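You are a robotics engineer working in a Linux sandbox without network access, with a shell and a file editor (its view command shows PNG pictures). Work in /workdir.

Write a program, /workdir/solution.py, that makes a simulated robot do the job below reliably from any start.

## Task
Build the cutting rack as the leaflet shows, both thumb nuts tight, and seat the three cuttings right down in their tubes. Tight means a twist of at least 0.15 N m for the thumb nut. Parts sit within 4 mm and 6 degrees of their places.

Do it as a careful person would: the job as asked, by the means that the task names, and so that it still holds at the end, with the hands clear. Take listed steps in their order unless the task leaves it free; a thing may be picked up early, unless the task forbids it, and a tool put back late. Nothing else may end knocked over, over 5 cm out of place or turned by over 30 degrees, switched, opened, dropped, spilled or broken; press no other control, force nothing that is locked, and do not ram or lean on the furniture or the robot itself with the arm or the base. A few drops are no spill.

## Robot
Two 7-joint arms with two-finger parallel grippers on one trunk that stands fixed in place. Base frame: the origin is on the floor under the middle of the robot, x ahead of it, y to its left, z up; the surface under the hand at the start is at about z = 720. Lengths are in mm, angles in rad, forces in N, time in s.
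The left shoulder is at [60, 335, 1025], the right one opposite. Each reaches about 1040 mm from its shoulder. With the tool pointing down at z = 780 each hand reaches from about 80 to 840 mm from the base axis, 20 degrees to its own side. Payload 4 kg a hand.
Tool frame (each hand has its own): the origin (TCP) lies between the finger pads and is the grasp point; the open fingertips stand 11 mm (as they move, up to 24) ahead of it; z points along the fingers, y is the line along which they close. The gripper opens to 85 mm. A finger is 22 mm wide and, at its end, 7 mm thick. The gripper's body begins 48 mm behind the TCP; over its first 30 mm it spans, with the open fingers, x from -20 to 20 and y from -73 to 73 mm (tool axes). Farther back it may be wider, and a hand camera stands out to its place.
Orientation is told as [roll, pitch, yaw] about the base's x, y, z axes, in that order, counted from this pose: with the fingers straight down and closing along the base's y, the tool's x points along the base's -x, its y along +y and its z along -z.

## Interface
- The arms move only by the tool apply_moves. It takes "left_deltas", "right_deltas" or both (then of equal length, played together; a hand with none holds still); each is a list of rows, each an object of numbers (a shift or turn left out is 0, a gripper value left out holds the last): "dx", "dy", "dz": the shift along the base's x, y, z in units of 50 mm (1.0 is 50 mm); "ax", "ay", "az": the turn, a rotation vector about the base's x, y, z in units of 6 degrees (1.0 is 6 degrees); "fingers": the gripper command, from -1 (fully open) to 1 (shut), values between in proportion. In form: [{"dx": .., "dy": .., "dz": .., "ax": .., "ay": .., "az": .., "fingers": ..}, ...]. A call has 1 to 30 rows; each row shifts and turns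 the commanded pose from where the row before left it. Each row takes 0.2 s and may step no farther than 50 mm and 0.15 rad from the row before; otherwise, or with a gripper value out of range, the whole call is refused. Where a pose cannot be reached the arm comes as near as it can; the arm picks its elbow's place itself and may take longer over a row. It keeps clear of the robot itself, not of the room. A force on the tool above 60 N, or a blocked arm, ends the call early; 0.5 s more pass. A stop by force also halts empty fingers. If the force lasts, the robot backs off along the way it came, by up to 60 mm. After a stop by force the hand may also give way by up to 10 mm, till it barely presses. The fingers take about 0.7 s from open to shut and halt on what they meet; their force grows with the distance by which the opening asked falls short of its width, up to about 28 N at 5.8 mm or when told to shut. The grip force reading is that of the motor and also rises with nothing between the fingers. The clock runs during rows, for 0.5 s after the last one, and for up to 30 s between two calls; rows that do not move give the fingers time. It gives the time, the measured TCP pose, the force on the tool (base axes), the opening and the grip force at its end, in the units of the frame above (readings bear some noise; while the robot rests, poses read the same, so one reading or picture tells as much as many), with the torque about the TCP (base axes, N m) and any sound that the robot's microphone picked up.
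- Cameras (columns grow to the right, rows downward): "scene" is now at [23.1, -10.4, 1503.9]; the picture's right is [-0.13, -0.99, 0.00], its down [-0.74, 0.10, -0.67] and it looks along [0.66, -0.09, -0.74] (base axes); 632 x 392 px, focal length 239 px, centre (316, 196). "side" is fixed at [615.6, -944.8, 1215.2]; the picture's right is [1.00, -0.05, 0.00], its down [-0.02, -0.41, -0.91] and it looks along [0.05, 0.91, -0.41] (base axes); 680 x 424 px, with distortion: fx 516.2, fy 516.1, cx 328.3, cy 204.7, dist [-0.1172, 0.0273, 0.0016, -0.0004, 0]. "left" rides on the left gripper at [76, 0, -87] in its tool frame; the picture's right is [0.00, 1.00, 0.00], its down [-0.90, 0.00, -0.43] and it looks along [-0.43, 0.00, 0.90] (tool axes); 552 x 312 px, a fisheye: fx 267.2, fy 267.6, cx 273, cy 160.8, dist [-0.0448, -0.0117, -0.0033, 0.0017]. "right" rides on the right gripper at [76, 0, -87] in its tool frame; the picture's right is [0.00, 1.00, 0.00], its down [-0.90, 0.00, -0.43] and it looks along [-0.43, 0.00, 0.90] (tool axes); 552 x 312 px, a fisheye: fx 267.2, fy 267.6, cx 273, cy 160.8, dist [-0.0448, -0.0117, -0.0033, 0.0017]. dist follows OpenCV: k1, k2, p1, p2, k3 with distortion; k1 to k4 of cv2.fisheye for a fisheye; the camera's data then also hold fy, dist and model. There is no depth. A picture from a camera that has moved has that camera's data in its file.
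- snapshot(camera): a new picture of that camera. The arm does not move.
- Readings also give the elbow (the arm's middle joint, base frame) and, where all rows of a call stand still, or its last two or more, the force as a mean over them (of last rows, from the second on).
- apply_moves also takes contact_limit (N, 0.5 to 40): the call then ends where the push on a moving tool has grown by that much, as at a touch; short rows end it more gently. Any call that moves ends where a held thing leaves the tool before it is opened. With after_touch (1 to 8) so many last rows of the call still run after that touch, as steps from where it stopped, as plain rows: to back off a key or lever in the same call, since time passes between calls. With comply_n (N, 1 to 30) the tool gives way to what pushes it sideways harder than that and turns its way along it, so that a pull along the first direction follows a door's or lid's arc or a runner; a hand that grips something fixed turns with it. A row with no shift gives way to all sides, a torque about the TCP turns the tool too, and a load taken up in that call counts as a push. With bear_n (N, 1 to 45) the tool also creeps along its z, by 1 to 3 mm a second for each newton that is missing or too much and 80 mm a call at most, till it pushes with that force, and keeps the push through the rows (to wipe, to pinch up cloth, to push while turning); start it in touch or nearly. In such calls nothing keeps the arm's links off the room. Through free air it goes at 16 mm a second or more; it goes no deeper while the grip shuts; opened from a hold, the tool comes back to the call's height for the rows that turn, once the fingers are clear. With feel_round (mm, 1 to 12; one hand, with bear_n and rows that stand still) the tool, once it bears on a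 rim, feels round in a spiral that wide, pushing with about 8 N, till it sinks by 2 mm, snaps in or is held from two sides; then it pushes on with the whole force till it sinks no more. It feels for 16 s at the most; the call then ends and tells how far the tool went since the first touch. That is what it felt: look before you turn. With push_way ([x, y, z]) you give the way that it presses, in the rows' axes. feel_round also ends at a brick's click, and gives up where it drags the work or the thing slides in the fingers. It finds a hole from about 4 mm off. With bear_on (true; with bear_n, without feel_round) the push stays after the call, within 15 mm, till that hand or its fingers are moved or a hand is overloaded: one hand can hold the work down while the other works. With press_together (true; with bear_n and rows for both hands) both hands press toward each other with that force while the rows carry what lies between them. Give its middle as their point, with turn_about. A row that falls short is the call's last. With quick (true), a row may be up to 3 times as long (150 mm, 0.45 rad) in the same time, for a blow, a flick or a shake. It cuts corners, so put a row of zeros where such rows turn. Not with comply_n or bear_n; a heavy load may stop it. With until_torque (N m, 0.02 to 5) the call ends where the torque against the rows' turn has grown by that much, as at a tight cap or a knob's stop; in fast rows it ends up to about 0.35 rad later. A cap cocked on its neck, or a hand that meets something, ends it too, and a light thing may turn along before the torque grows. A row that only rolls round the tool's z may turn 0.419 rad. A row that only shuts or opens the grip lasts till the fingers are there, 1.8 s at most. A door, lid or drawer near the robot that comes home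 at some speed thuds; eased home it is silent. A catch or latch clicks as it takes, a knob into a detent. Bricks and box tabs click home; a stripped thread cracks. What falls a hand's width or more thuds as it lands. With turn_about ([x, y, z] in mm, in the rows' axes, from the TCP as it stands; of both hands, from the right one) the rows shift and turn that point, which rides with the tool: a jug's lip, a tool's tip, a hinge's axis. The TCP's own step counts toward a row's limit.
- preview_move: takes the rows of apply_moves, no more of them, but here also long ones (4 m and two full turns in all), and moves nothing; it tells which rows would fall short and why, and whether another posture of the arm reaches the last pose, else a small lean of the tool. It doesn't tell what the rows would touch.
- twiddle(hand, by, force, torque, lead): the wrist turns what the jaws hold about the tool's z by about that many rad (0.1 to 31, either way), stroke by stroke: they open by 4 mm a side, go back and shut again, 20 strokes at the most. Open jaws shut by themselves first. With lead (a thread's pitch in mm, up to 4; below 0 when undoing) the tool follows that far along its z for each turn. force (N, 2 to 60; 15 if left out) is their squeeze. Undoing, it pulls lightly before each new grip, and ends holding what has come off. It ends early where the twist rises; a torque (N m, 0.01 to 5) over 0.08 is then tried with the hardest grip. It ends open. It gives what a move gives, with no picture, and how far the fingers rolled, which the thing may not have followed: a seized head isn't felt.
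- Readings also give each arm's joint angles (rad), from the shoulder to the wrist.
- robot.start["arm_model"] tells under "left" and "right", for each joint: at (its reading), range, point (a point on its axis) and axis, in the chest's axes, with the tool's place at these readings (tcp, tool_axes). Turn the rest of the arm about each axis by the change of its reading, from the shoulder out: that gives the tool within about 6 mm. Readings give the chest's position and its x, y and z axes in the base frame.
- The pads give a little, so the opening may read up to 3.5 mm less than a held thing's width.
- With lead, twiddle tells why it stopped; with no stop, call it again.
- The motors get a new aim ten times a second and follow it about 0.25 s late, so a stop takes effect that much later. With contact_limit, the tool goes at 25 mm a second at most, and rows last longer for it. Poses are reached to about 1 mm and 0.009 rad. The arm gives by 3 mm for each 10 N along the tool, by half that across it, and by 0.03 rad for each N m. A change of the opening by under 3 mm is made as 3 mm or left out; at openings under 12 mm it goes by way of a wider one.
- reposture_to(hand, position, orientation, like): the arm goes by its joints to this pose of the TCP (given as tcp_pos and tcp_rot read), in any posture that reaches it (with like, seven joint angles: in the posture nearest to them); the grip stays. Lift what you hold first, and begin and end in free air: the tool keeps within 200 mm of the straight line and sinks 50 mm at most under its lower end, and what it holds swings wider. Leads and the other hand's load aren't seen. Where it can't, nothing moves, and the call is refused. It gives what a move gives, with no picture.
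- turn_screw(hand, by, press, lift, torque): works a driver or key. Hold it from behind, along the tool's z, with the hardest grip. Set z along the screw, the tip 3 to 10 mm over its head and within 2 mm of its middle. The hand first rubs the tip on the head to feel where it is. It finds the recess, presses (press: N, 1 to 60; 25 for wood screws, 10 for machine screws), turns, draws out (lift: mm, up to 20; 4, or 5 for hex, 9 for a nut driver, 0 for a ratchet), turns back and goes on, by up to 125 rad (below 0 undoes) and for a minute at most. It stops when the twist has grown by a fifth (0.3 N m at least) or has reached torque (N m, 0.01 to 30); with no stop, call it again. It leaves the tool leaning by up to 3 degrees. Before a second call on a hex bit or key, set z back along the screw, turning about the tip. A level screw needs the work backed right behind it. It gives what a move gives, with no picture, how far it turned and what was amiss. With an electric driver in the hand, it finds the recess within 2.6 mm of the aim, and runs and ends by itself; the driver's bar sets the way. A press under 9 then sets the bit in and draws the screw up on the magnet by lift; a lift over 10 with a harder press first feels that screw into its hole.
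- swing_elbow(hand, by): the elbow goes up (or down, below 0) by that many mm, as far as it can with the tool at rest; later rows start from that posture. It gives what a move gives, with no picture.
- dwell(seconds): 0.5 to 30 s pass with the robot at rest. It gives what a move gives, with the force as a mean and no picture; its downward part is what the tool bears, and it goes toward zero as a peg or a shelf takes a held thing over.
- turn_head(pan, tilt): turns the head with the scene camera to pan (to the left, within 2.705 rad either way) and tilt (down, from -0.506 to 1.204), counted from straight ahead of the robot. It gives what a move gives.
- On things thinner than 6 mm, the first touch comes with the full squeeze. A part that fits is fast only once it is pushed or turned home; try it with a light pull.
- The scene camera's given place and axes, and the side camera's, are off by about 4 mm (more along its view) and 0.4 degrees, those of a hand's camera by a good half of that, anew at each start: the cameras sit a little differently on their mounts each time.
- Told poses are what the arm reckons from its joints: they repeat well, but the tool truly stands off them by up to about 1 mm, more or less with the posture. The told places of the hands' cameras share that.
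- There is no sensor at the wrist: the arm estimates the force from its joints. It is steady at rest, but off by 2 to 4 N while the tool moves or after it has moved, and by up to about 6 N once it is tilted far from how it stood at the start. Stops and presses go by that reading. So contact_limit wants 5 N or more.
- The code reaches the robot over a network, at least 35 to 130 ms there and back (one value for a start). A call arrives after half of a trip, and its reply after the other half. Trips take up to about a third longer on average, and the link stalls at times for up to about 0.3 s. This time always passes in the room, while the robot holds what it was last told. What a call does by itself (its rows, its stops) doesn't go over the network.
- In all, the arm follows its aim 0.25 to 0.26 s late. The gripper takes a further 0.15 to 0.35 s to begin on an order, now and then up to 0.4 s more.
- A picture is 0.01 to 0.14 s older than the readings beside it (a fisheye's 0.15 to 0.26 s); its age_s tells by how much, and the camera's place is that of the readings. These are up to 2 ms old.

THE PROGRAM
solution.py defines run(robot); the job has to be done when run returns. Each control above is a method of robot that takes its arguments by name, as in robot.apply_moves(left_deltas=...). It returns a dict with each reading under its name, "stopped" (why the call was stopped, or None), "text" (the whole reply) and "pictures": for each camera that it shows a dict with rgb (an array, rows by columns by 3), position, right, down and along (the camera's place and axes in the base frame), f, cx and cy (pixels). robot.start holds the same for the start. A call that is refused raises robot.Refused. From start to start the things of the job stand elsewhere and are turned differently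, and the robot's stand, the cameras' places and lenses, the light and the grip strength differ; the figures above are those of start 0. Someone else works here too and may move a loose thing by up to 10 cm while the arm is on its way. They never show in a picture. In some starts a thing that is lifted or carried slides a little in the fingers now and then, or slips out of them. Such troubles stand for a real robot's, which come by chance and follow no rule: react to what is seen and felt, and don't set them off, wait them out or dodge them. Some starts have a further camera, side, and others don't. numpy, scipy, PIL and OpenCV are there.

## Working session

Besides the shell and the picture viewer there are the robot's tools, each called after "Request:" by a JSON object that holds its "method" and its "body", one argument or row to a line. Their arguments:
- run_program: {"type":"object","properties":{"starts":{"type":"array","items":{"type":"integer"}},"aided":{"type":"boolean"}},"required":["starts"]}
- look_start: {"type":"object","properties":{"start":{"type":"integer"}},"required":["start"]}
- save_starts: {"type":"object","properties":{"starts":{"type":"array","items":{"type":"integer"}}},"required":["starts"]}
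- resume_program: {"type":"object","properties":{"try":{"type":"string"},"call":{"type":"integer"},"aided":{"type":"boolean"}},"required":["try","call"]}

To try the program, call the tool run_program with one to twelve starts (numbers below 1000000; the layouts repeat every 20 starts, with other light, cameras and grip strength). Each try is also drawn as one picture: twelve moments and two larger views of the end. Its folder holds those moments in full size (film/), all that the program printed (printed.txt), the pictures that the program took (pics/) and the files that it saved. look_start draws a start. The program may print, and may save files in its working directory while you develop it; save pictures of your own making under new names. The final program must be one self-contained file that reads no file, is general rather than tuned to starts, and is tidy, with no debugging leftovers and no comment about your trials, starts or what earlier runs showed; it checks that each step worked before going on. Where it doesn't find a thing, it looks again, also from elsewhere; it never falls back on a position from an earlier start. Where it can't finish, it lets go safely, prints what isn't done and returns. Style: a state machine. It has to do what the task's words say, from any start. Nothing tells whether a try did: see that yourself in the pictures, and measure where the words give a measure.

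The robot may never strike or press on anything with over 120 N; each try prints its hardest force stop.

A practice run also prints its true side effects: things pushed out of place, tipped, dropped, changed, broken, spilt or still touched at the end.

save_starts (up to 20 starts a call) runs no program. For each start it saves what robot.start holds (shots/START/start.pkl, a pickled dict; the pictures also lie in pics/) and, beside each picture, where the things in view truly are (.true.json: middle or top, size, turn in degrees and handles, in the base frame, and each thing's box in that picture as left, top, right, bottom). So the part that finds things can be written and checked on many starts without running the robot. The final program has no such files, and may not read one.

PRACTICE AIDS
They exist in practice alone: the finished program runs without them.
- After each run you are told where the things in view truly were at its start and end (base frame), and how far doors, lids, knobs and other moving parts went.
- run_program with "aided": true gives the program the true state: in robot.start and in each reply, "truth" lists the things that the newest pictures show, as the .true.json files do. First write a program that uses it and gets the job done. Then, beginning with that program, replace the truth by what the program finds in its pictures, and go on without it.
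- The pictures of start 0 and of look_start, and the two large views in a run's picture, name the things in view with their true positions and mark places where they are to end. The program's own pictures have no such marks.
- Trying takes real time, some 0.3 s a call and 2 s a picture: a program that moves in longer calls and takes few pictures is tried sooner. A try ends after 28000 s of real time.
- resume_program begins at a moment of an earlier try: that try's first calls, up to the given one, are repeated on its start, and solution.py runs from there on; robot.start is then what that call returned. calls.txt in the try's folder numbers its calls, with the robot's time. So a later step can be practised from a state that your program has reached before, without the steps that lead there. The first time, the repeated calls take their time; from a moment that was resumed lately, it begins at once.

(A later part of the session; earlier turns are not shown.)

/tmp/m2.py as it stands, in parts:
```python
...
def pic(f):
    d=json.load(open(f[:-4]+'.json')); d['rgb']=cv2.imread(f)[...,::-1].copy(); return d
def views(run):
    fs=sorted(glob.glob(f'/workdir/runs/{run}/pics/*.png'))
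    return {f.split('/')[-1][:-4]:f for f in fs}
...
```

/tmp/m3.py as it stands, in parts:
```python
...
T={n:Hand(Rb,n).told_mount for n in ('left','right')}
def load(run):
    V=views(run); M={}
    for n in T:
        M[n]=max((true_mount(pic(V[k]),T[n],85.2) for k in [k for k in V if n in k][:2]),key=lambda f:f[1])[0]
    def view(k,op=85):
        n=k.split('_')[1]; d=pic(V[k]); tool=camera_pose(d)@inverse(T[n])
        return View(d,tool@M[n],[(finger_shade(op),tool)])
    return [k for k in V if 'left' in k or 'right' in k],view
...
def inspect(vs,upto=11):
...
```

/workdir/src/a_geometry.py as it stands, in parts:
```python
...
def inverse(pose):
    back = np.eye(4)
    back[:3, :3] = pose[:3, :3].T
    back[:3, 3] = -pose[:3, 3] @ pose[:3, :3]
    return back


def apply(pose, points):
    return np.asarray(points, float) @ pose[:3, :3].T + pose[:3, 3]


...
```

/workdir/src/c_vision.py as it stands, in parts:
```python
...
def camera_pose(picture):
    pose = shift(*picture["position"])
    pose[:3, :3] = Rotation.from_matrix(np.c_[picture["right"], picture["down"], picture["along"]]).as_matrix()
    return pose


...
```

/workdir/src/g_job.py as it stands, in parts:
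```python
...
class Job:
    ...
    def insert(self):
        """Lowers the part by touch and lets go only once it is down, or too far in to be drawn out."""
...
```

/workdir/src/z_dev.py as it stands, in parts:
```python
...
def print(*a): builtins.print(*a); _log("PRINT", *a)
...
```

```bash
cd /workdir; cat src/d_hands.py; sed -n 1,282p src/b_kit.py
```

```text
# --------------------------------------------------------------------- hands

WRIST = 309.5  # from the TCP back to the middle of the wrist
UPPER_ARM, FOREARM = 420.0, 315.0
STANDOFF = 45.0  # how far back along the tool the hand stops to look
LEAST_REACH, REACH = 300.0, 728.0  # from the shoulder to the middle of the wrist
LOW_ELBOW = 960.0  # below this height the arm may meet the furniture

# The furniture to both sides of the work area.
KEEP_OUT = Model(bulk=[box(330, 300, 0, 910, x=965, y=645), box(600, 200, 0, 850, x=650, y=-780)])

# Where the left hand waits, the right one's pose being mirrored: place, forward lean, yaw and joint angles.
Station = namedtuple("Station", "place lean yaw joints")
PARKED = Station((450, 390, 1000), 0.0, 2.6, (-0.7, 0.5, -0.9, 1.6, 0.4, 1.3, 0.0))
LEVEL = Station((700, 230, 1000), 1.5, np.pi, (0.3, 0.8, 0.0, 2.2, 0.0, -1.45, 0.0))  # the wrist bent upward
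OTHER_STATION = {PARKED: LEVEL, LEVEL: PARKED}


class Setback(Exception):
    """A check has failed."""


def tool_pose(position, lean, yaw):
    """The tool pointing down, turned about the vertical, then leaned by a rotation vector."""
    return shift(*position) @ turn(lean) @ turn(yaw * Z) @ DOWN


def yaw_of(tool):
    return np.arctan2(-tool[..., 1, 0] - tool[..., 0, 1], tool[..., 1, 1] - tool[..., 0, 0])


def station_for(tool):
    return LEVEL if tool[2, 2] > -0.3 else PARKED


def rows_through(poses, stride, spin=0.145):
    """The rows of apply_moves that lead from the first pose through the others."""
    rows = []
    for start, end in zip(poses, poses[1:]):
        step, rotation = (end - start)[:3, 3], rotation_between(start, end)
        count = int(max(norm(step) / stride, norm(rotation) / spin)) + 1
        values = np.r_[step / 50, rotation / np.radians(6)] / count
        rows += [dict(zip(("dx", "dy", "dz", "ax", "ay", "az"), map(float, values))) for _ in range(count)]
    return rows


class Hand:
    """One arm with its gripper and its camera."""

    def __init__(self, robot, name):
        self.robot, self.name = robot, name
        self.side = 1 if name == "left" else -1
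        self.middle_yaw = 2.6 * self.side  # here the last joint is in the middle of its range
        self.shoulder = np.array([60, 330 * self.side, 0]) + robot.start["chest position"]
        self.ruled_out = []  # poses that the arm has failed to reach, or to grip in
        self.take_readings(robot.start)
        self.told_mount = inverse(self.pose) @ camera_pose(robot.start["pictures"][name])
        self.mount, self.mount_support = self.told_mount, 0.0

    def take_readings(self, reply):
        self.pose = shift(*reply[self.name + "_tcp_pos"])
        self.pose[:3, :3] = Rotation.from_euler("xyz", reply[self.name + "_tcp_rot"]).as_matrix() @ DOWN[:3, :3]
        self.opening = reply[self.name + "_gripper_width"]
        self.holding = self.opening > 1.5 and reply[self.name + "_grip_force"] > 12
        self.joints = np.array(reply[self.name + "_joint angles"])
        self.force = norm(reply[self.name + "_contact_force"])
        self.torque = np.array(reply[self.name + "_torque"])
        self.elbow_height = reply[self.name + "_elbow"][2]

    def call(self, control, **arguments):
        try:
            reply = getattr(self.robot, control)(**arguments)
        except self.robot.Refused as refusal:
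            raise Setback(f"the robot refused {control}: {refusal}")
        self.take_readings(reply)
        return reply

    def play(self, rows, **options):
        """Plays rows; tells why they were stopped, if they were."""
        was_holding = self.holding
        stopped = self.call("apply_moves", **{self.name + "_deltas": rows}, **options)["stopped"]
        if was_holding and not self.holding and "fingers" not in rows[0]:
            raise Setback("the part slipped out of the fingers")
        return stopped

    def follow(self, poses, stride, batch=30, **options):
        """Plays the rows through some poses; between batches it raises a low elbow, or stops if that sinks on."""
        rows, before = rows_through([self.pose, *poses], stride) + [{}], self.elbow_height
        for first in range(0, len(rows), batch):
            if first and self.elbow_height < LOW_ELBOW:
                self.call("swing_elbow", hand=self.name, by=LOW_ELBOW + 40 - self.elbow_height)
                if self.elbow_height < min(before - 10, LOW_ELBOW + 20):
                    return "the elbow sinks too low"
            before = self.elbow_height
            stopped = self.play(rows[first:first + batch], **options)
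            if stopped:
                return stopped
        return None

    def move(self, poses, stride=40.0, exact=True):
        """Moves through free air, with a second go at the last pose if the first one misses it."""
        low = min(apply(pose, -WRIST * Z)[2] for pose in poses) < LOW_ELBOW
        for path in (poses, poses[-1:]):
            stopped = self.follow(path, stride, batch=5 if low else 30)
            miss, skew = norm((self.pose - poses[-1])[:3, 3]), norm(rotation_between(self.pose, poses[-1]))
            if not stopped and (miss < 6 and skew < 0.05 or not exact):
                return
            if stopped or miss > 25 or skew > 0.2 or self.force > 12:
                break
        self.ruled_out.append(poses[-1])
        raise Setback(stopped or "the arm fell short")

    def creep(self, *poses, force=7.0):
        """Moves slowly through the poses until the tool meets that force."""
        self.follow(poses, 3.0, contact_limit=force)

    def feel_down(self):
        """Presses down lightly and circles until the held part sinks in."""
        self.play([{}, {}], bear_n=8, feel_round=3, push_way=[0, 0, -1])

    def wipe(self, way):
        """Drags the fingertips along under a light push."""
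        self.play(rows_through([self.pose, shift(*way) @ self.pose], 4.0), bear_n=7)

    def tighten(self, tool):
        """Makes slow clockwise strokes with the hardest grip; tells the greatest twist that they met.

        The twist is what letting go takes off the wrist. The strokes differ in length, as the pads hold better
        on some of a nut's facets, and end once two of them were clearly tight or all of them loose.
        """
        opening, twists = self.opening, [0.0]
        for stroke in range(30):
            self.set_fingers(0)
            end = self.pose @ turn((0.5 + 0.15 * stroke % 0.4) * Z)
            self.play(rows_through([self.pose, end], 5.0, spin=0.04))
            strained = self.torque
            self.set_fingers(opening)
            twists = sorted(twists + [(self.torque - strained) @ tool[:3, 2]])
            self.move([tool], 5)
            if twists[-2] > 1.4 * TIGHT or stroke > 6 and twists[-2] < 0.6 * TIGHT:
                break
        return twists[-1]

    def set_fingers(self, opening):
        if abs(opening - self.opening) > 2:
            self.play([{"fingers": float(np.clip(1 - 2 * opening / FULL_OPENING, -1, 1))}])

    def pose_at(self, station):
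        return tool_pose(np.multiply(station.place, [1, self.side, 1]), -station.lean * Y, station.yaw * self.side)

    def is_at(self, station):
        return norm((self.pose - self.pose_at(station))[:3, 3]) < 5 and self.joints[5] * station.joints[5] > 0

    def reposture(self, station):
        """Goes by the joints to a station, which also undoes any drift of the posture; tells if there was a way."""
        pose = self.pose_at(station)
        angles = Rotation.from_matrix((pose @ DOWN)[:3, :3]).as_euler("xyz")
        try:
            self.call("reposture_to", hand=self.name, position=pose[:3, 3].tolist(),
                      orientation=angles.tolist(), like=list(station.joints))
        except Setback:
            return False
        return True

    def look(self):
        picture = self.robot.snapshot(camera=self.name)["pictures"][self.name]
        if self.mount_support < 0.8 and self.opening > FULL_OPENING - 2:
            mount, support = true_mount(picture, self.told_mount, self.opening)
            if support > max(self.mount_support, 0.5):
                self.mount, self.mount_support = mount, support
        return View(picture, self.pose @ self.mount, [(finger_shade(round(self.opening)), self.pose)])

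    def glide(self, goals, stride=25.0):
        """Poses from here through the goals, turning the way that keeps the last joint in its range."""
        nears = [self.middle_yaw - self.side * self.joints[6]] + [self.middle_yaw] * len(goals)
        stops = [np.r_[pose[:3, 3], swing(-Z, pose[:3, 2]), nearest_angle(yaw_of(pose), near)]
                 for pose, near in zip([self.pose, *goals], nears)]
        poses = []
        for start, end in zip(stops, stops[1:]):
            change = end - start
            count = int(max(norm(change[:3]), 175 * (norm(change[3:6]) + abs(change[6]))) / stride) + 1
            poses += [tool_pose(values[:3], values[3:6], values[6]) for values in np.linspace(start, end, count + 1)]
        return poses

    def within_reach(self, pose):
        """The pose, moved level to or from the shoulder if it is too far or too near for the arm."""
        arm = pose[:3, 3] - WRIST * pose[:3, 2] - self.shoulder
        limits = np.sqrt(np.maximum(np.square([LEAST_REACH - 10, REACH + 2]) - arm[2] ** 2, 0))
        return shift(*(np.clip(norm(arm[:2]), *limits) - norm(arm[:2])) * unit(arm[:2])) @ pose

    def reaches(self, *goals):
        """Asks the robot whether the arm gets through these poses."""
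        rows = rows_through([self.within_reach(pose) for pose in self.glide(goals, stride=100)], 200, spin=1)
        return "every row is in reach" in self.robot.preview_move(**{self.name + "_deltas": rows})["text"]

    def forearm_to(self, wrist):
        """The forearm's direction with the wrist at a place and the elbow as high as it goes."""
        stretch, line = norm(wrist - self.shoulder)[..., None], unit(wrist - self.shoulder)
        along = np.clip((stretch ** 2 + FOREARM ** 2 - UPPER_ARM ** 2) / (2 * stretch * FOREARM), -1, 1)
        return along * line - np.sqrt(1 - along ** 2) * unit(Z - line[..., 2:] * line)

    def strain(self, tools):
        """How awkward each tool pose is for the arm and its camera; infinite where it is out of the question."""
        position, forward = tools[..., :3, 3], tools[..., :3, 2]
        wrist = position - WRIST * forward
        stretch, straight = norm(wrist - self.shoulder), (self.forearm_to(wrist - STANDOFF * forward) * forward).sum(-1)
        outward = unit((position - self.shoulder) * [1, 1, 0])
        ahead, aside = (forward * outward).sum(-1), np.cross(outward, forward)[..., 2]
        twist = np.abs(nearest_angle(yaw_of(tools) - self.middle_yaw, 0))
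        sight = tools[..., 2, :3] @ unit(15 * Z - self.told_mount[:3, 3])
        across = np.maximum(-self.side * position[..., 1] - 200, 0)
        cost = (np.abs(stretch - np.clip(stretch, 330, 690)) / 100 + across / 300
                + 3 * np.minimum(ahead, 0) ** 2 + aside ** 2 + 0.05 * twist ** 2 + (1 + sight))
        possible = ((LEAST_REACH < stretch) & (stretch < REACH) & (straight > -0.42) & (twist < 2.7)
                    & (ahead > -0.6) & (forward[..., 2] < 0.3) & (KEEP_OUT.distance(wrist) > 47))
        for pose in self.ruled_out:
            possible &= (norm(position - pose[:3, 3]) > 60) | ((tools[..., :3, :3] * pose[:3, :3]).sum((-1, -2)) < 2.94)
        return np.where(possible, cost, np.inf)


# --------------------------------------------------------------- the gripper

FULL_OPENING = 85.0
PLAYS = (28, 20, 14, 9)  # how much wider than a part the fingers open, as room allows
DOWN = np.diag([-1.0, 1.0, -1.0, 1.0])  # the tool pointing down, closing along y


def fingertip(opening):
    """How far the fingertips stand ahead of the TCP."""
    return float(np.interp(opening, [14, 24, 42, 55, 70, 85], [24.3, 23.9, 22, 19.6, 16, 11]))


def pad_outline(opening, y):
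    edge = [(11, -37.4), (11, -3.2), (8.1, 0), (-8.1, 0), (-11, -3.2), (-11, -37.4)]
    return np.array([(x, y, fingertip(opening) + z) for x, z in edge])


def pad_marks(opening):
    """The outlines of the pads and of their pale side strips."""
    rims = []
    for side in (-1, 1):
        strip = [(1.7, -37.4), (6.6, -37.4), (6.6, -3.2), (1.7, -3.2)]
        rims.append(pad_outline(opening, side * opening / 2)[::side])
        rims.append(np.array([(11, side * (opening / 2 + y), fingertip(opening) + z) for y, z in strip])[::side])
    return Model(rims=rims, bulk=[box(10, 10, -70, -60)], spacing=1.5)


def finger_solids(opening):
    inner, tip = opening / 2, fingertip(opening)
    solids = []
    for side in (-1, 1):
        solids.append(np.r_[pad_outline(opening, side * inner), pad_outline(opening, side * (inner + 7))])
        solids.append(box(8, 3, tip - 40, tip - 11, y=side * (inner + 10)))
        solids.append(np.r_[box(15, 11, tip - 50, tip - 38, y=side * (inner + 13)),
                            rectangle(20, 29, y=side * 44, z=-62)])
    return solids


@lru_cache(None)
def finger_shade(opening):
    """What the fingers cover in their own camera's picture, with a margin."""
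    pads = [box(12, 4.6, fingertip(opening) - 38, fingertip(opening) + 0.8, y=side * (opening / 2 + 3.5))
            for side in (-1, 1)]
    return Model(bulk=finger_solids(opening) + pads)


HAND_BODY = Model([box(20, 73, -78, -48), lathe((43, -78), (47, -310), sides=16), box(28, 50, -115, -78, x=68)],
                  spacing=8)


@lru_cache(None)
def hand_cloud(opening):
    """Points that outline the hand and wrist, in the tool frame."""
    fingers = Model(finger_solids(opening), spacing=5)
    return np.r_[fingers.corners, fingers.points, HAND_BODY.points]


# ------------------------------------------------------------------- the kit

TABLE_HEIGHT = 720.0
BOARD_THICKNESS = 12.0
BASE_THICKNESS = 20.0
MORTISES = (-90.0, 90.0)
POCKETS = (46.0, 0.0, -46.0)  # from left to right
THREAD_PITCH = 1.0
NUT_TRAVEL = 6.0  # from resting on the stud to touching the rail
TIGHT = 0.15  # N m

# Means and deviations of log(red / green), log(blue / green) and log(green), relative to the lit board.
COLOURS = {
    "board": ((-0.02, 0.01, -0.55), (0.06, 0.06, 0.5)),
    "bleached board": ((-0.22, 0.14, -0.18), (0.13, 0.09, 0.15)),
    "table": ((0.18, -0.09, -0.95), (0.07, 0.07, 0.33)),
    "dark wood": ((0.38, 0.12, -1.8), (0.14, 0.16, 0.65)),
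    "oak": ((0.6, -0.43, -2.2), (0.14, 0.17, 0.6)),
    "lit oak": ((0.32, -0.3, -0.75), (0.08, 0.13, 0.25)),
    "bleached oak": ((-0.05, -0.24, -0.62), (0.18, 0.09, 0.2)),
    "brass": ((0.18, -0.85, -1.2), (0.16, 0.26, 0.75)),
    "glint": ((-0.38, 0.6, 0.05), (0.15, 0.25, 0.27)),
    "glass": ((-0.36, 0.13, -1.15), (0.14, 0.16, 0.38)),
    "lit glass": ((-0.58, 0.36, -0.68), (0.1, 0.12, 0.25)),
    "green leaf": ((-0.72, -1.0, -1.3), (0.13, 0.32, 0.75)),
    "green collar": ((-1.33, -1.2, -1.95), (0.24, 0.28, 0.5)),
    "lit green collar": ((-1.38, -1.25, -0.3), (0.16, 0.28, 0.45)),
    "pink leaf": ((0.53, 0.59, -1.85), (0.19, 0.16, 0.75)),
    "pink collar": ((1.28, 1.14, -2.65), (0.2, 0.2, 0.5)),
    "lit pink collar": ((0.65, 1.19, -1.0), (0.27, 0.14, 0.4)),
    "yellow leaf": ((-0.18, -1.3, -1.3), (0.14, 0.45, 0.75)),
    "yellow collar": ((0.12, -1.92, -1.4), (0.11, 0.4, 0.55)),
    "lit yellow collar": ((-0.15, -1.9, -0.2), (0.2, 0.55, 0.3)),
}

# The same two ratios for the cuttings as the leaflet prints them, relative to its paper.
INKS = {"green": (-0.8, -1.6), "pink": (1.6, 0.55), "yellow": (0.55, -2.05)}

Grasp = namedtuple("Grasp", "pose width cost")


def grasps(point, closing, width, leans, depths, best_lean=0.0, cost=0.0, way=-Z):
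    """Tool poses in a part's frame that close on a point of it.

    A lean turns the tool from the given way about the closing direction; a
    depth is how far the fingertips pass the point, the first being the best.
    """
    found = []
    for lean in leans:
        forward = apply(turn(closing * lean), way)
        for side in (1, -1):
            for rank, depth in enumerate(depths):
                pose = shift(*(point + (depth - fingertip(width)) * forward))
                pose[:3, :3] = np.c_[np.cross(side * closing, forward), side * closing, forward]
                found.append(Grasp(pose, width, cost + 0.3 * rank + 0.5 * (abs(lean) - best_lean) ** 2))
    return found


class Kind:
    """One sort of part.

    turns: how many turns about its z leave it the same.
    holder, stand: what it is supplied in, and the height of its origin there.
    rests, props: the orientations in which it lies firm, and others in which it may land.
    holds, rescues: the grasps with which it is fitted, and others that only serve to move it.
    slack: how much wider than the grasp the shut fingers may stand at the first try.
    release: the most by which they open to let go of it.
    sag: how far it can slide down between the pads and still be held.
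    entry: how far above its seat it first meets the rack.
    aside: how far it has to be held off its seat to let the camera see the rack.
    push: the force with which it is pressed home.
    snag: stopped higher than this above its seat, it is felt into place.
    tolerance: how far from its seat it may seem to be: sideways, upward and in angle.
    leeway, leeway_held: the most that a fit may doubt a guessed pose, where a picture tells little.
    gains: the weights of brightness and of colour in finding its edges.
    least_support: the share of its edges that has to be found to count as seen.
    collar: for a cutting, the colour of its collar.
    """

    def __init__(self, name, model, colours, turns, stand, holder=None, rests=(), props=(), holds=(), rescues=(),
                 slack=4.0, release=PLAYS[0], sag=0.0, entry=0.0, aside=0.0, push=15.0, snag=2.0, tolerance=(6, 3, 0.1),
                 leeway=np.inf, leeway_held=np.inf, gains=(1, 1), least_support=0.4, collar=None):
        self.name, self.model, self.colours, self.turns = name, model, colours, turns
        self.stand, self.holder, self.slack, self.release, self.sag = stand, holder, slack, release, sag
        self.entry, self.aside, self.push, self.snag, self.tolerance = entry, aside, push, snag, tolerance
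        self.leeway, self.leeway_held, self.gains, self.least_support = leeway, leeway_held, gains, least_support
        self.round, self.collar = turns > 2, collar
        self.rests, self.props = (list(map(self.on_floor, tilts)) for tilts in (rests, props))
        self.holds, self.rescues = (list(filter(self.leaves_room, options)) for options in (holds, rescues))
        trials = np.random.default_rng(0).uniform(model.low, model.high, (4000, 3))
        depths = -model.distance(trials)
        self.inside = spread_out(trials[depths > 1.5], 40)
        self.skin = spread_out(np.r_[model.corners, trials[abs(depths) < 0.5]], 160)
        self.belly = max(model.solids[:len(model.shape[0])], key=lambda solid: solid.volume).centre
        half = (model.high - model.low) / 2
        self.swings = [1, 1, 0.1 if self.round else 1] / np.sqrt(half @ half - half ** 2)  # rad per mm at its ends

    def on_floor(self, tilt):
        """The pose in which the part, turned by a rotation vector, touches a floor at height zero."""
        return shift(z=-apply(turn(tilt), self.model.corners)[:, 2].min()) @ turn(tilt)

    def leaves_room(self, grasp):
        """Whether the open hand keeps off the part itself."""
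        hand = hand_cloud(round(min(grasp.width + PLAYS[-1], FULL_OPENING)))
        return (self.model.distance(apply(grasp.pose, HAND_BODY.points)).min() > 4
                and self.model.distance(apply(grasp.pose, hand)).min() > -1)


FAN = np.arange(-1.6, 1.61, 0.1)  # leans from one side over the top to the other
SIDEWAYS = np.r_[-2.2:-0.9:0.2, 1.0:2.3:0.2]

BASE = Kind(
    "base",
    Model([box(40, 112, -BASE_THICKNESS, 0)],
          [rectangle(17.25, 7.5, y=y) for y in MORTISES] + [circle(12.9, y=y) for y in POCKETS],
          [cleat for x in (-1, 1) for y in (-1, 1)
           for cleat in (box(4, 14, -20, -12.5, 44.5 * x, 106.5 * y), box(14, 4, -20, -12.5, 34.5 * x, 116.5 * y))]),
    ["dark wood"], turns=2, stand=BASE_THICKNESS,
    holder=Model(bulk=[box(160, 390, -BOARD_THICKNESS, 0, x=10)]))

UPRIGHT = Kind(
    "upright",
    Model([box(17, 7, -14, 0), np.r_[box(32.3, 7, 0, 10.3), rectangle(21.2, 7, z=58)],
           lathe((2.85, 58), (2.85, 77), sides=16)]),
    ["oak", "lit oak", "bleached oak"], turns=2, stand=14.0,
    holder=Model([box(23.5, 13.5, 0, 12)]),
    rests=[np.pi / 2 * X, 1.8 * Y], props=[0 * Z, 0.8 * X],
    holds=(grasps(39 * Z, Y, 14, FAN, [12.5], best_lean=0.5)
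           + grasps(16 * Z, X, 64, FAN, [8, 5], best_lean=0.8, cost=1)
           + [grasp for lean in FAN[abs(FAN) > 0.55] for grasp in
              grasps((3 + 7 * abs(lean)) * Z, X, 64.6, [lean], [8 * abs(lean) - 6.6], best_lean=0.8, cost=1)]),
    rescues=(grasps(25 * Z, Y, 14, np.r_[-2.6:-1.6:0.2, 1.8:2.7:0.2], [5], best_lean=1.8)
             + grasps(-13 * Z, X, 34, SIDEWAYS, [5, 3], best_lean=1.6)
             + grasps(52 * Z, X, 50, SIDEWAYS, [5, 3], best_lean=1.6)
             + grasps(71 * Z, X, 5.7, np.r_[FAN[::2], SIDEWAYS], [5, 3], best_lean=1.6, cost=1)
             + [grasp for x in (-15, 15) for way in (Y, -Y)
                for grasp in grasps(22 * Z + x * X, Z, 72, [-0.3, 0, 0.3], [5, 3], cost=0.5, way=way)]),
    sag=40.0, entry=14.0)


def across_rail(cant, y, leans, depths):
    """Grasps across the rail's width; canting them about its length lets the arm reach farther."""
    return [Grasp(turn(cant * Y, 5 * Z) @ grasp.pose, grasp.width, grasp.cost + 100 * cant ** 4 + (y / 70) ** 2)
            for grasp in grasps(5 * Z + y * Y, X, 42.5, leans, depths)]


RAIL = Kind(
    "rail",
    Model([box(21, 106.3, 0, 10)],
          [circle(radius, y=y, z=z)[::way] for z, way in ((10, 1), (0, -1))
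           for radius, places in ((13, POCKETS), (3.75, MORTISES)) for y in places]),
    ["dark wood"], turns=2, stand=12.0,
    holder=Model([box(23, 5, 0, 12, y=y) for y in (-68, 68)]),
    rests=[0 * Z], props=[0.37 * X, 0.7 * Y, np.pi / 2 * Y],
    holds=([grasp for cant in (-0.3, -0.22, -0.11, 0, 0.11, 0.22, 0.3) for y in (-23, 0, 23)
            for grasp in across_rail(cant, y, FAN[10:-10], [9, 7, 5, 3.5])]
           + [grasp for way in (X, -X) for y in (-23, 23)
              for grasp in grasps(5 * Z + y * Y - 21 * way, Z, 10, FAN[10:-10:2], [22, 16], cost=2, way=way)]),
    rescues=[grasp for cant in (-0.1, 0, 0.1) for y in (-90, -60, -23, 0, 23, 60, 90) for lean in FAN[8:-8:2]
             for grasp in across_rail(cant, y, [lean], [7, 3.5, 0.5 - 9 * abs(lean)])],
    entry=19.0, aside=75.0, snag=np.inf)

NUT = Kind(
    "thumb nut",
    Model([lathe((6.8, 0), (6.8, 5), sides=16), lathe((11, 5), (12.2, 5.25), (12.2, 13.5), (11.3, 15))],
          [circle(3.3, z=15, sides=12), circle(3.3, sides=12)[::-1]]),
    ["brass", "glint"], turns=24, stand=0.0,
    rests=[0 * Z, np.pi / 2 * Y], props=[0.8 * Y, np.pi * Y],
    holds=grasps(10 * Z, Y, 24, np.r_[-3.1:-0.15:0.1, -0.15:0.16:0.05, 0.2:3.15:0.1], [6.5, 4]),
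    rescues=grasps(6 * Z, Y, 24, np.r_[-3.1:-1.9:0.1, 2:3.15:0.1], [5, 3.5], best_lean=2.4),
    entry=3.0, aside=35.0, snag=-np.inf, tolerance=(7, 10, np.pi),
    leeway=(9, 9, 0.8, 0.015, 0.015, 0.05), leeway_held=(9, 9, 0.8, 0.015, 0.015, 0.015))

TUBE = Kind(
    "tube",
    Vessel([lathe((10.5, 0), (12, 1.5), (12, 92))], [circle(10.2, z=92), circle(10.3, z=2)]),
    ["glass", "lit glass"], turns=24, stand=0.0,
    holder=Model([box(18.5, 18.5, 0, 22)]),
    rests=[np.pi / 2 * Y], props=[0 * Z, 0.35 * Y, 0.9 * Y],
    holds=grasps(87 * Z, Y, 24, FAN, [8, 5, 3], best_lean=0.3),
    rescues=[grasp for z in (20, 45, 70) for grasp in grasps(z * Z, Y, 24, SIDEWAYS, [6, 3], best_lean=1.6)],
    entry=73.0, push=18.0, snag=30.0, tolerance=(6, 3.8, 0.1),
    leeway=(9, 9, 9, 0.012, 0.012, 0.05), gains=(0.5, 2), least_support=0.25)
MOUTH = circle(11.1, z=92, sides=48)  # the pale ring at a tube's open end
END_FOR_END = turn(np.pi * X, 46 * Z)


def cutting(colour):
    return Kind(
        colour + " cutting",
        Model([lathe((12.65, 0), (12.65, 13)), lathe((9, 0), (8, -10), sides=16),
               lathe((1.9, -10), (1.9, -36), sides=12)],
              bulk=[lathe((3, 13.5), (17, 27), (17, 40), (8, 47), sides=8), lathe((1, -36.5), (3, -44), sides=8)]),
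        [name for name in COLOURS if colour in name], turns=24, stand=47.0,
        holder=Model([box(16, 16, 0, 47)]),
        rests=[1.44 * Y], props=[0.9 * Y, 1.9 * Y, np.pi * Y],
        holds=grasps(13 * Z, Y, 25, [1.52, 1.57], [6.5], best_lean=1.55),
        rescues=grasps(6 * Z, Y, 25, SIDEWAYS, [6, 3], best_lean=1.6),
        slack=0.5, release=PLAYS[-1], entry=46.0, push=9.0, snag=3.0, gains=(0.6, 1), collar=colour + " collar")


COLLAR = np.r_[circle(7, z=4, sides=8), circle(7, z=9, sides=8)]
CUTTINGS = {colour: cutting(colour) for colour in INKS}
SUPPLY = {UPRIGHT: 2, RAIL: 1, NUT: 2, TUBE: 3, **dict.fromkeys(CUTTINGS.values(), 1)}

Step = namedtuple("Step", "name kind seat")  # the seat is a position in the base's frame


def rack_after(steps):
    """The base with the parts of these steps, as one thing to look for."""
    members = [(BASE.model, np.eye(4))] + [(step.kind.model, shift(*step.seat)) for step in steps]
    colours = {colour for step in steps for colour in step.kind.colours}
    return Kind("rack", Model.joined(members), colours | {*BASE.colours}, turns=2, stand=BASE.stand)


def assembly_steps(colours):
    """The leaflet's steps, given the cuttings' colours from left to right."""
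    ends, places = list(zip(("right", "left"), MORTISES)), list(zip(("left", "middle", "right"), POCKETS))
    return ([Step(f"{end} upright", UPRIGHT, (0, y, 0)) for end, y in ends]
            + [Step("rail", RAIL, (0, 0, 58))]
            + [Step(f"{end} thumb nut", NUT, (0, y, 68)) for end, y in ends]
            + [Step(f"{place} tube", TUBE, (0, y, -5)) for place, y in places]
            + [Step(f"{colour} cutting", CUTTINGS[colour], (0, y, 87)) for colour, y in zip(colours, POCKETS)])
```

```bash
cd /workdir; cat runs/049_start213/printed.txt; wc -l runs/049_start213/calls.txt; cut -c1-230 runs/049_start213/calls.txt | sed -n 1,260p | awk 'NR<0 || 1' | grep -v preview | cut -c1-170 | sed -n 1,60p; ls runs/049_start213/pics | grep png | tr '\n' ' '; cat /tmp/m2.py
```

```text
right thumb nut: stands up to 0.30 N m
left thumb nut: stands up to 0.36 N m
The rack is built, both nuts are tight and the cuttings are seated.
353 runs/049_start213/calls.txt
1 0.1 s snapshot
2 7.2 s reposture_to
3 7.3 s snapshot
4 14.2 s reposture_to
6 17.3 s apply_moves
7 17.4 s snapshot
9 20.9 s apply_moves
10 21.1 s snapshot
11 25.3 s apply_moves
12 26.7 s reposture_to
14 30.0 s apply_moves
15 30.1 s snapshot
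16 47.2 s apply_moves
17 48.1 s reposture_to
18 56.1 s reposture_to
20 59.1 s apply_moves
21 59.2 s snapshot
23 60.9 s apply_moves
25 65.0 s apply_moves
26 65.1 s snapshot
27 66.2 s apply_moves
28 69.4 s apply_moves
29 70.8 s apply_moves
31 75.1 s apply_moves
32 75.2 s snapshot
34 77.3 s apply_moves
35 77.4 s snapshot
36 79.1 s apply_moves
37 81.9 s apply_moves
38 82.0 s snapshot
39 84.2 s apply_moves
40 85.6 s apply_moves
41 85.7 s snapshot
42 90.3 s apply_moves
43 106.8 s reposture_to
45 108.8 s apply_moves
47 112.7 s apply_moves
48 112.8 s snapshot
49 113.8 s apply_moves
50 117.0 s apply_moves
51 118.7 s apply_moves
53 122.2 s apply_moves
54 122.2 s snapshot
56 124.3 s apply_moves
57 124.4 s snapshot
58 125.9 s apply_moves
59 128.7 s apply_moves
60 128.8 s snapshot
61 130.4 s apply_moves
62 132.0 s apply_moves
63 132.1 s snapshot
64 137.6 s apply_moves
65 138.7 s reposture_to
67 140.0 s apply_moves
69 145.5 s apply_moves
70 145.6 s snapshot
71 146.7 s apply_moves
72 149.8 s apply_moves
73 151.7 s apply_moves
75 155.2 s apply_moves
000_left.png 000_right.png 000_scene.png 000_side.png 001_right.png 004_left.png 009_right.png 013_right.png 019_left.png 027_right.png 033_right.png 040_right.png 044_right.png 047_right.png 051_right.png 061_left.png 068_left.png 071_left.png 075_left.png 078_left.png 087_right.png 094_right.png 097_right.png 101_right.png 106_right.png 113_right.png 119_right.png 123_right.png 127_right.png 193_left.png 200_left.png 204_left.png 209_left.png 213_left.png 252_right.png 258_right.png 261_right.png 265_right.png 268_right.png 273_right.png 279_right.png 284_right.png 287_right.png 292_right.png 298_right.png 302_right.png 305_right.png 314_right.png 324_right.png 327_right.png 330_right.png 343_right.png 352_right.png 355_right.png 358_right.png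 369_right.png 378_right.png 382_right.png 385_right.png 391_right.png 394_right.png import sys,glob,json,cv2,numpy as np
sys.path.insert(0,'/workdir')
from solution import *
def pic(f):
    d=json.load(open(f[:-4]+'.json')); d['rgb']=cv2.imread(f)[...,::-1].copy(); return d
def views(run):
    fs=sorted(glob.glob(f'/workdir/runs/{run}/pics/*.png'))
    return {f.split('/')[-1][:-4]:f for f in fs}
def told():
    p=shift(76,0,-87); p[:3,:3]=Rotation.from_matrix(np.c_[[0,1,0],[-0.9,0,-0.43],[-0.43,0,0.9]]).as_matrix(); return p
if __name__=='__main__':
    import pickle
    st=pickle.load(open('/workdir/shots/202/start.pkl','rb'))
    class Rb: start=st
    T={n:Hand(Rb,n).told_mount for n in ('left','right')}
    print(T['right'].round(3))
    run=sys.argv[1]; V=views(run); M={}
    for n in T:
        best=(0,None)
        for k in [k for k in V if n in k][:5]:
            m,s=true_mount(pic(V[k]),T[n],85.2)
            print(k,round(s,2),(m-T[n])[:3,3].round(1),rotation_between(T[n],m).round(4))
            if s>max(best[0],0.5): best=(s,m)
            if best[0]>=0.8: break
        M[n]=best[1]
    for k,col,xy in [a.split(':') for a in sys.argv[2:]]:
        n=k.split('_')[1]; d=pic(V[k]); tool=camera_pose(d)@inverse(T[n])
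        v=View(d,tool@M[n],[(finger_shade(53),tool)]); kind=CUTTINGS[col]
        g=shift(*eval(xy),779)
        for sp in NEARBY:
            p,s=locate(kind.model,g,[v],sp,[(kind.holder,g@shift(z=-47))],kind.gains)
            print(k,col,p[:3,3].round(1),round(tilt_of(p),3),round(s,2),'tool',tool[:3,3].round(1),tool[:3,2].round(2),'tip z at grasp',round(apply(tool,(45+24)*Z)[2],1))
```

```bash
cd /workdir; cat > /tmp/m4.py <<'E'
import sys; sys.path.insert(0,'/tmp'); sys.path.insert(0,'/workdir')
from m3 import *
np.set_printoptions(suppress=True)
run=sys.argv[1]
ks,view=load(run)
for a in sys.argv[2:]:
    k,upto,op=a.split(':')
    print(k,inspect([view(k,int(op))],int(upto)).replace('  ',' ').replace('  ',' '),flush=True)
E
python3 /tmp/m4.py 049_start213 106_right:3:60 119_right:3:24 127_right:4:50 200_left:4:24 213_left:5:40 258_right:5:24 268_right:6:50 279_right:6:24 287_right:7:50 298_right:7:24 305_right:8:50 324_right:8:25 330_right:9:34 352_right:9:25 358_right:10:34 378_right:10:25 385_right:11:34 391_right:11:85 394_right:11:85
python3 - <<'E'
import cv2,numpy as np
ks=['106_right','213_left','258_right','268_right','305_right','324_right','330_right','352_right','358_right','378_right','385_right','391_right']
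ims=[cv2.putText(cv2.imread(f'/workdir/runs/049_start213/pics/{k}.png'),k,(5,20),0,0.6,(0,0,255),2) for k in ks]
cv2.imwrite('/workdir/v/s213.png',np.vstack([np.hstack(ims[i:i+3]) for i in range(0,12,3)]))
E
```

```text
106_right rack [718.3 -75.6 752. ] base-only [718.2 -75.7 751.9] 0.76 |up [ 0.1 0.1 -0.5] t0.003 |up [ 0.5 -0.9 -0.2] t0.004 |ra [0.3 0.4 0.1] t0.000
119_right rack [719. -75.7 751.6] base-only [719.1 -75.9 751.6] 0.65 |up [-0.9 0.7 -1.9] t0.021 |up [ 0.2 -0.1 -0.2] t0.010 |ra [-0.4 0.2 -0.2] t0.009
127_right rack [718. -75.5 751.2] base-only [717.9 -76.3 751.7] 0.77 |up [ 0.5 1.1 -0.5] t0.011 |up [ 0.8 0.1 -0.1] t0.003 |ra [ 0.4 0.6 -0.2] t0.004 |th [-2.3 0.8 1.6] t0.003
200_left rack [718.4 -74.5 751.1] base-only [718.4 -74.1 751.5] 0.76 |up [0. 0. 0.] t0.005 |up [-0.2 0.3 -1.5] t0.020 |ra [ 0.1 -0.3 -0.5] t0.004 |th [-0.1 0.5 -0.4] t0.007
213_left rack [718.2 -74. 752.2] base-only [717.9 -73.7 751.9] 0.80 |up [ 0.8 0. -0.5] t0.002 |up [ 0.7 -0. -0.6] t0.020 |ra [ 0.4 -0.9 -0. ] t0.001 |th [ 0.3 -0.1 0.1] t0.002 |th [-1. -0.3 1.2] t0.010
258_right rack [718.1 -74.9 751.7] base-only [718.1 -75.9 752.2] 0.49 |up [-0.1 0.3 -0.2] t0.010 |up [-0.5 0.7 0.5] t0.010 |ra [ 0.2 1. -0.5] t0.003 |th [0. 0. 0.] t0.002 |th [ 0.1 0.3 -0.4] t0.010
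268_right rack [718.2 -75.1 751.7] base-only [718.1 -75.5 752.3] 0.63 |up [ 0.9 1.7 -1.6] t0.065 |up [-0.2 0.7 -0.5] t0.009 |ra [ 0.2 0.3 -1. ] t0.013 |th [0. 0. 0.] t0.001 |th [-0.3 0.5 -1.3] t0.012
279_right rack [718.2 -74.5 751. ] base-only [718.3 -70.7 751.5] 0.56 |up [ 0.1 -2.3 1.3] t0.017 |up [-0.7 -1.7 -0.7] t0.005 |ra [-0.1 -3.7 -1.6] t0.008 |th [0. 0. 0.] t0.001 |th [-0.2 -3.7 -0.4] t0.002
287_right rack [717.9 -75.4 751.6] base-only [717.9 -72.9 752.5] 0.67 |up [ 0.1 -1.2 0.8] t0.017 |up [ 0. -0.9 -1.3] t0.015 |ra [ 0.1 -2.4 -1.2] t0.002 |th [-0.2 -0.9 0.1] t0.005 |th [-0.2 -2.8 -0. ] t0.002
298_right rack [717.9 -75. 751.8] base-only [717.9 -73.5 753. ] 0.62 |up [ 0.3 -1. 0.9] t0.016 |up [-0.4 -0.9 -1.4] t0.006 |ra [ 0. -1.6 -1.3] t0.003 |th [0. 0. 0.] t0.000 |th [-0. -2.2 -0.2] t0.001
305_right rack [717.6 -74.3 750.8] base-only [717.5 -73.9 751.7] 0.72 |up [ 0.2 -0.2 -0.8] t0.005 |up [ 0. 0.3 -0.6] t0.023 |ra [ 0.1 -0.3 -1.6] t0.015 |th [ 0.4 0.1 -0.3] t0.008 |th [-0.3 -1.3 0. ] t0.003
324_right rack [718. -75. 752.] base-only [718. -75. 752.] 0.00 |up [0. 0. 0.] t0.000 |up [0. 0. 0.] t0.000 |ra [-0. 0. -0.] t0.000 |th [0. 0. 0.] t0.000 |th [0. 0. 0.] t0.000
330_right rack [718.6 -74.5 752.1] base-only [718.6 -74.3 752. ] 0.80 |up [0.1 0.2 0.1] t0.005 |up [-0.1 -0.2 -0. ] t0.010 |ra [-0. -0.3 0.2] t0.004 |th [-0.4 0.4 0.1] t0.007 |th [-0.2 -0.2 0.3] t0.007
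352_right rack [718.4 -74.9 752.1] base-only [718.4 -74.9 752.1] 0.00 |up [0. 0. 0.] t0.000 |up [0. 0. 0.] t0.000 |ra [ 0.1 -0.3 -0.1] t0.001 |th [0. 0. 0.] t0.000 |th [0. 0. 0.] t0.000
358_right rack [718.7 -74.8 752.5] base-only [718.6 -74.3 752.6] 0.84 |up [0. 0. 0.] t0.001 |up [ 0.3 -0.3 -0.1] t0.002 |ra [ 0.3 -0.6 -0.2] t0.004 |th [-0.4 0.3 0. ] t0.010 |th [-0.2 -1.1 0.1] t0.009
378_right rack [719.2 -75. 752.3] base-only [719.2 -75. 752.3] 0.00 |up [0. 0. 0.] t0.000 |up [0. 0. 0.] t0.000 |ra [ 0.1 -0. 0.1] t0.001 |th [0. 0. 0.] t0.000 |th [0. 0. 0.] t0.000
385_right rack [721.5 -74.7 754.7] base-only [719.4 -74.6 753.8] 0.82 |up [ 0. -1.3 0.1] t0.025 |up [ 1. -0.6 0. ] t0.022 |ra [ 2. -0.1 0.8] t0.031 |th [1.8 0.3 0.9] t0.027 |th [ 1.9 -1. 0.6] t0.010
391_right rack [722.6 -74.4 753.9] base-only [719.5 -74.5 753.7] 0.86 |up [0.8 0.4 0.8] t0.010 |up [ 0.6 -0.8 -0.3] t0.021 |ra [ 2.7 -0.5 0.4] t0.021 |th [1.8 0.4 0.9] t0.005 |th [ 1.5 -1.6 0.4] t0.007
394_right rack [719.9 -75.2 755.3] base-only [718.7 -75.6 755.7] 0.84 |up [3.8 1.7 7.3] t0.071 |up [0.6 0. 0.2] t0.016 |ra [ 2.5 0.7 -1.9] t0.012 |th [ 0.6 2.3 -0.2] t0.019 |th [ 0.7 -0.4 0.3] t0.019
```

View /workdir/v/s213.png

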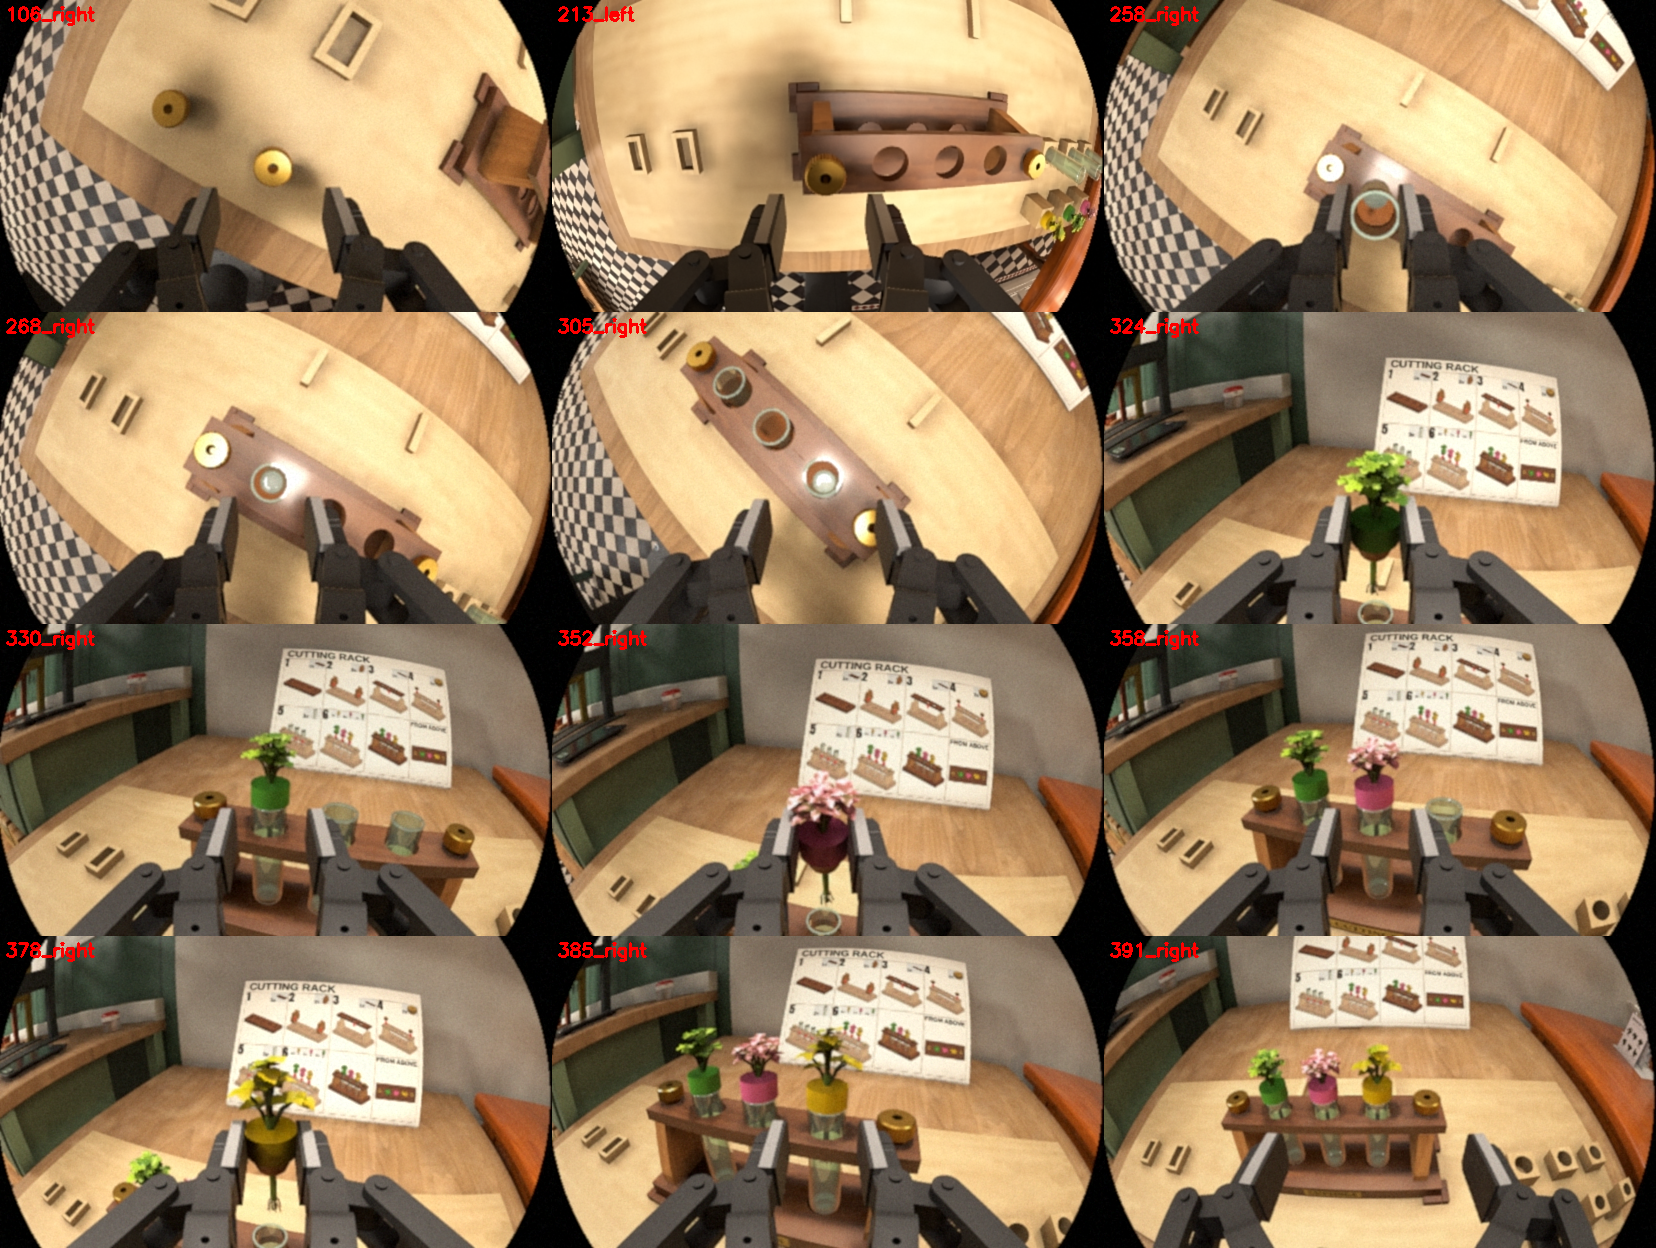

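```bash
cd /workdir; tail -75 runs/049_start213/calls.txt | tr '\n' ';'; echo; python3 - <<'E'
import sys; sys.path.insert(0,'/tmp')
from m3 import *
np.set_printoptions(suppress=True)
V=views('049_start213')
for k in ['314_right','324_right','327_right','330_right','343_right','352_right','355_right','358_right','369_right','378_right','382_right','385_right']:
    tool=camera_pose(pic(V[k]))@inverse(T['right']); print(k,tool[:3,3].round(1),tool[:3,2].round(3),tool[:3,1].round(3), apply(tool,17*Z).round(1))
ks=['324_right','327_right','352_right','355_right','378_right','382_right']
ims=[cv2.putText(cv2.resize(cv2.imread(f'/workdir/runs/049_start213/pics/{k}.png')[90:312,170:380],None,fx=2.6,fy=2.6,interpolation=cv2.INTER_CUBIC),k,(5,20),0,0.6,(0,0,255),2) for k in ks]
cv2.imwrite('/workdir/v/s213b.png',np.vstack([np.hstack(ims[0::2]),np.hstack(ims[1::2])]))
E
```

```text
279 871.4 s apply_moves;280 872.9 s apply_moves;281 874.5 s apply_moves;282 875.3 s apply_moves;283 875.4 s snapshot;284 876.8 s apply_moves;285 881.8 s apply_moves;286 881.9 s snapshot;287 883.8 s apply_moves;288 885.2 s apply_moves;289 885.2 s snapshot;290 887.1 s apply_moves;291 888.7 s apply_moves;292 889.9 s apply_moves;293 893.3 s reposture_to;294 893.4 s preview_move;295 894.6 s apply_moves;296 894.7 s preview_move;297 896.5 s apply_moves;298 898.2 s apply_moves;299 899.8 s apply_moves;300 901.0 s apply_moves;301 901.0 s snapshot;302 902.1 s apply_moves;303 905.3 s apply_moves;304 907.2 s apply_moves;305 907.2 s preview_move;306 908.9 s apply_moves;307 910.6 s apply_moves;308 912.2 s apply_moves;309 913.8 s apply_moves;310 913.8 s snapshot;311 915.3 s apply_moves;312 920.5 s apply_moves;313 920.5 s snapshot;314 922.2 s apply_moves;315 923.6 s apply_moves;316 923.7 s snapshot;317 925.7 s apply_moves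;318 928.1 s apply_moves;319 929.8 s apply_moves;320 932.6 s reposture_to;321 932.6 s preview_move;322 933.9 s apply_moves;323 934.0 s preview_move;324 935.5 s apply_moves;325 937.2 s apply_moves;326 938.8 s apply_moves;327 938.9 s snapshot;328 940.0 s apply_moves;329 943.3 s apply_moves;330 944.7 s apply_moves;331 944.8 s preview_move;332 946.4 s apply_moves;333 948.0 s apply_moves;334 949.4 s apply_moves;335 949.5 s snapshot;336 950.9 s apply_moves;337 955.9 s apply_moves;338 972.7 s apply_moves;339 972.8 s snapshot;340 974.9 s apply_moves;341 976.5 s apply_moves;342 976.5 s snapshot;343 977.9 s apply_moves;344 979.2 s apply_moves;345 979.3 s preview_move;346 981.0 s apply_moves;347 982.1 s apply_moves;348 982.2 s snapshot;349 982.3 s preview_move;350 984.3 s apply_moves;351 984.4 s snapshot;352 990.3 s apply_moves;353 996.6 s reposture_to;
314_right [ 551.7 -381.3  793.6] [ 0.969  0.248 -0.003] [ 0.248 -0.969  0.002] [ 568.2 -377.1  793.5]
324_right [702.4 -33.8 919.5] [ 0.967  0.256 -0.005] [ 0.256 -0.967 -0.008] [718.8 -29.4 919.4]
327_right [701.2 -34.9 851.2] [0.964 0.264 0.024] [ 0.263 -0.965  0.018] [717.5 -30.4 851.6]
330_right [657.6 -46.1 847. ] [0.966 0.259 0.022] [ 0.258 -0.966  0.019] [674.  -41.7 847.4]
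343_right [ 553.2 -449.9  795.6] [ 0.962  0.269 -0.051] [ 0.269 -0.963 -0.001] [ 569.5 -445.3  794.8]
352_right [701.7 -79.9 919.9] [ 0.965  0.257 -0.053] [ 0.257 -0.966 -0.003] [718.1 -75.5 919. ]
355_right [701.7 -80.  853.1] [ 0.965  0.259 -0.044] [ 0.257 -0.966 -0.038] [718.1 -75.5 852.4]
358_right [658.1 -92.5 851.2] [ 0.964  0.259 -0.052] [ 0.257 -0.965 -0.041] [674.5 -88.1 850.3]
369_right [ 553.2 -279.3  794.8] [ 0.967 -0.256 -0.004] [-0.256 -0.967 -0.003] [ 569.6 -283.7  794.7]
378_right [ 701.8 -126.1  919.8] [ 0.967  0.256 -0.006] [ 0.256 -0.967 -0.003] [ 718.2 -121.8  919.7]
382_right [ 708.4 -123.1  845.2] [ 0.969  0.246 -0.007] [ 0.246 -0.969  0.012] [ 724.9 -118.9  845.1]
385_right [ 665.7 -133.1  840.9] [ 0.969  0.245 -0.017] [ 0.245 -0.969  0.016] [ 682.2 -128.9  840.6]
```

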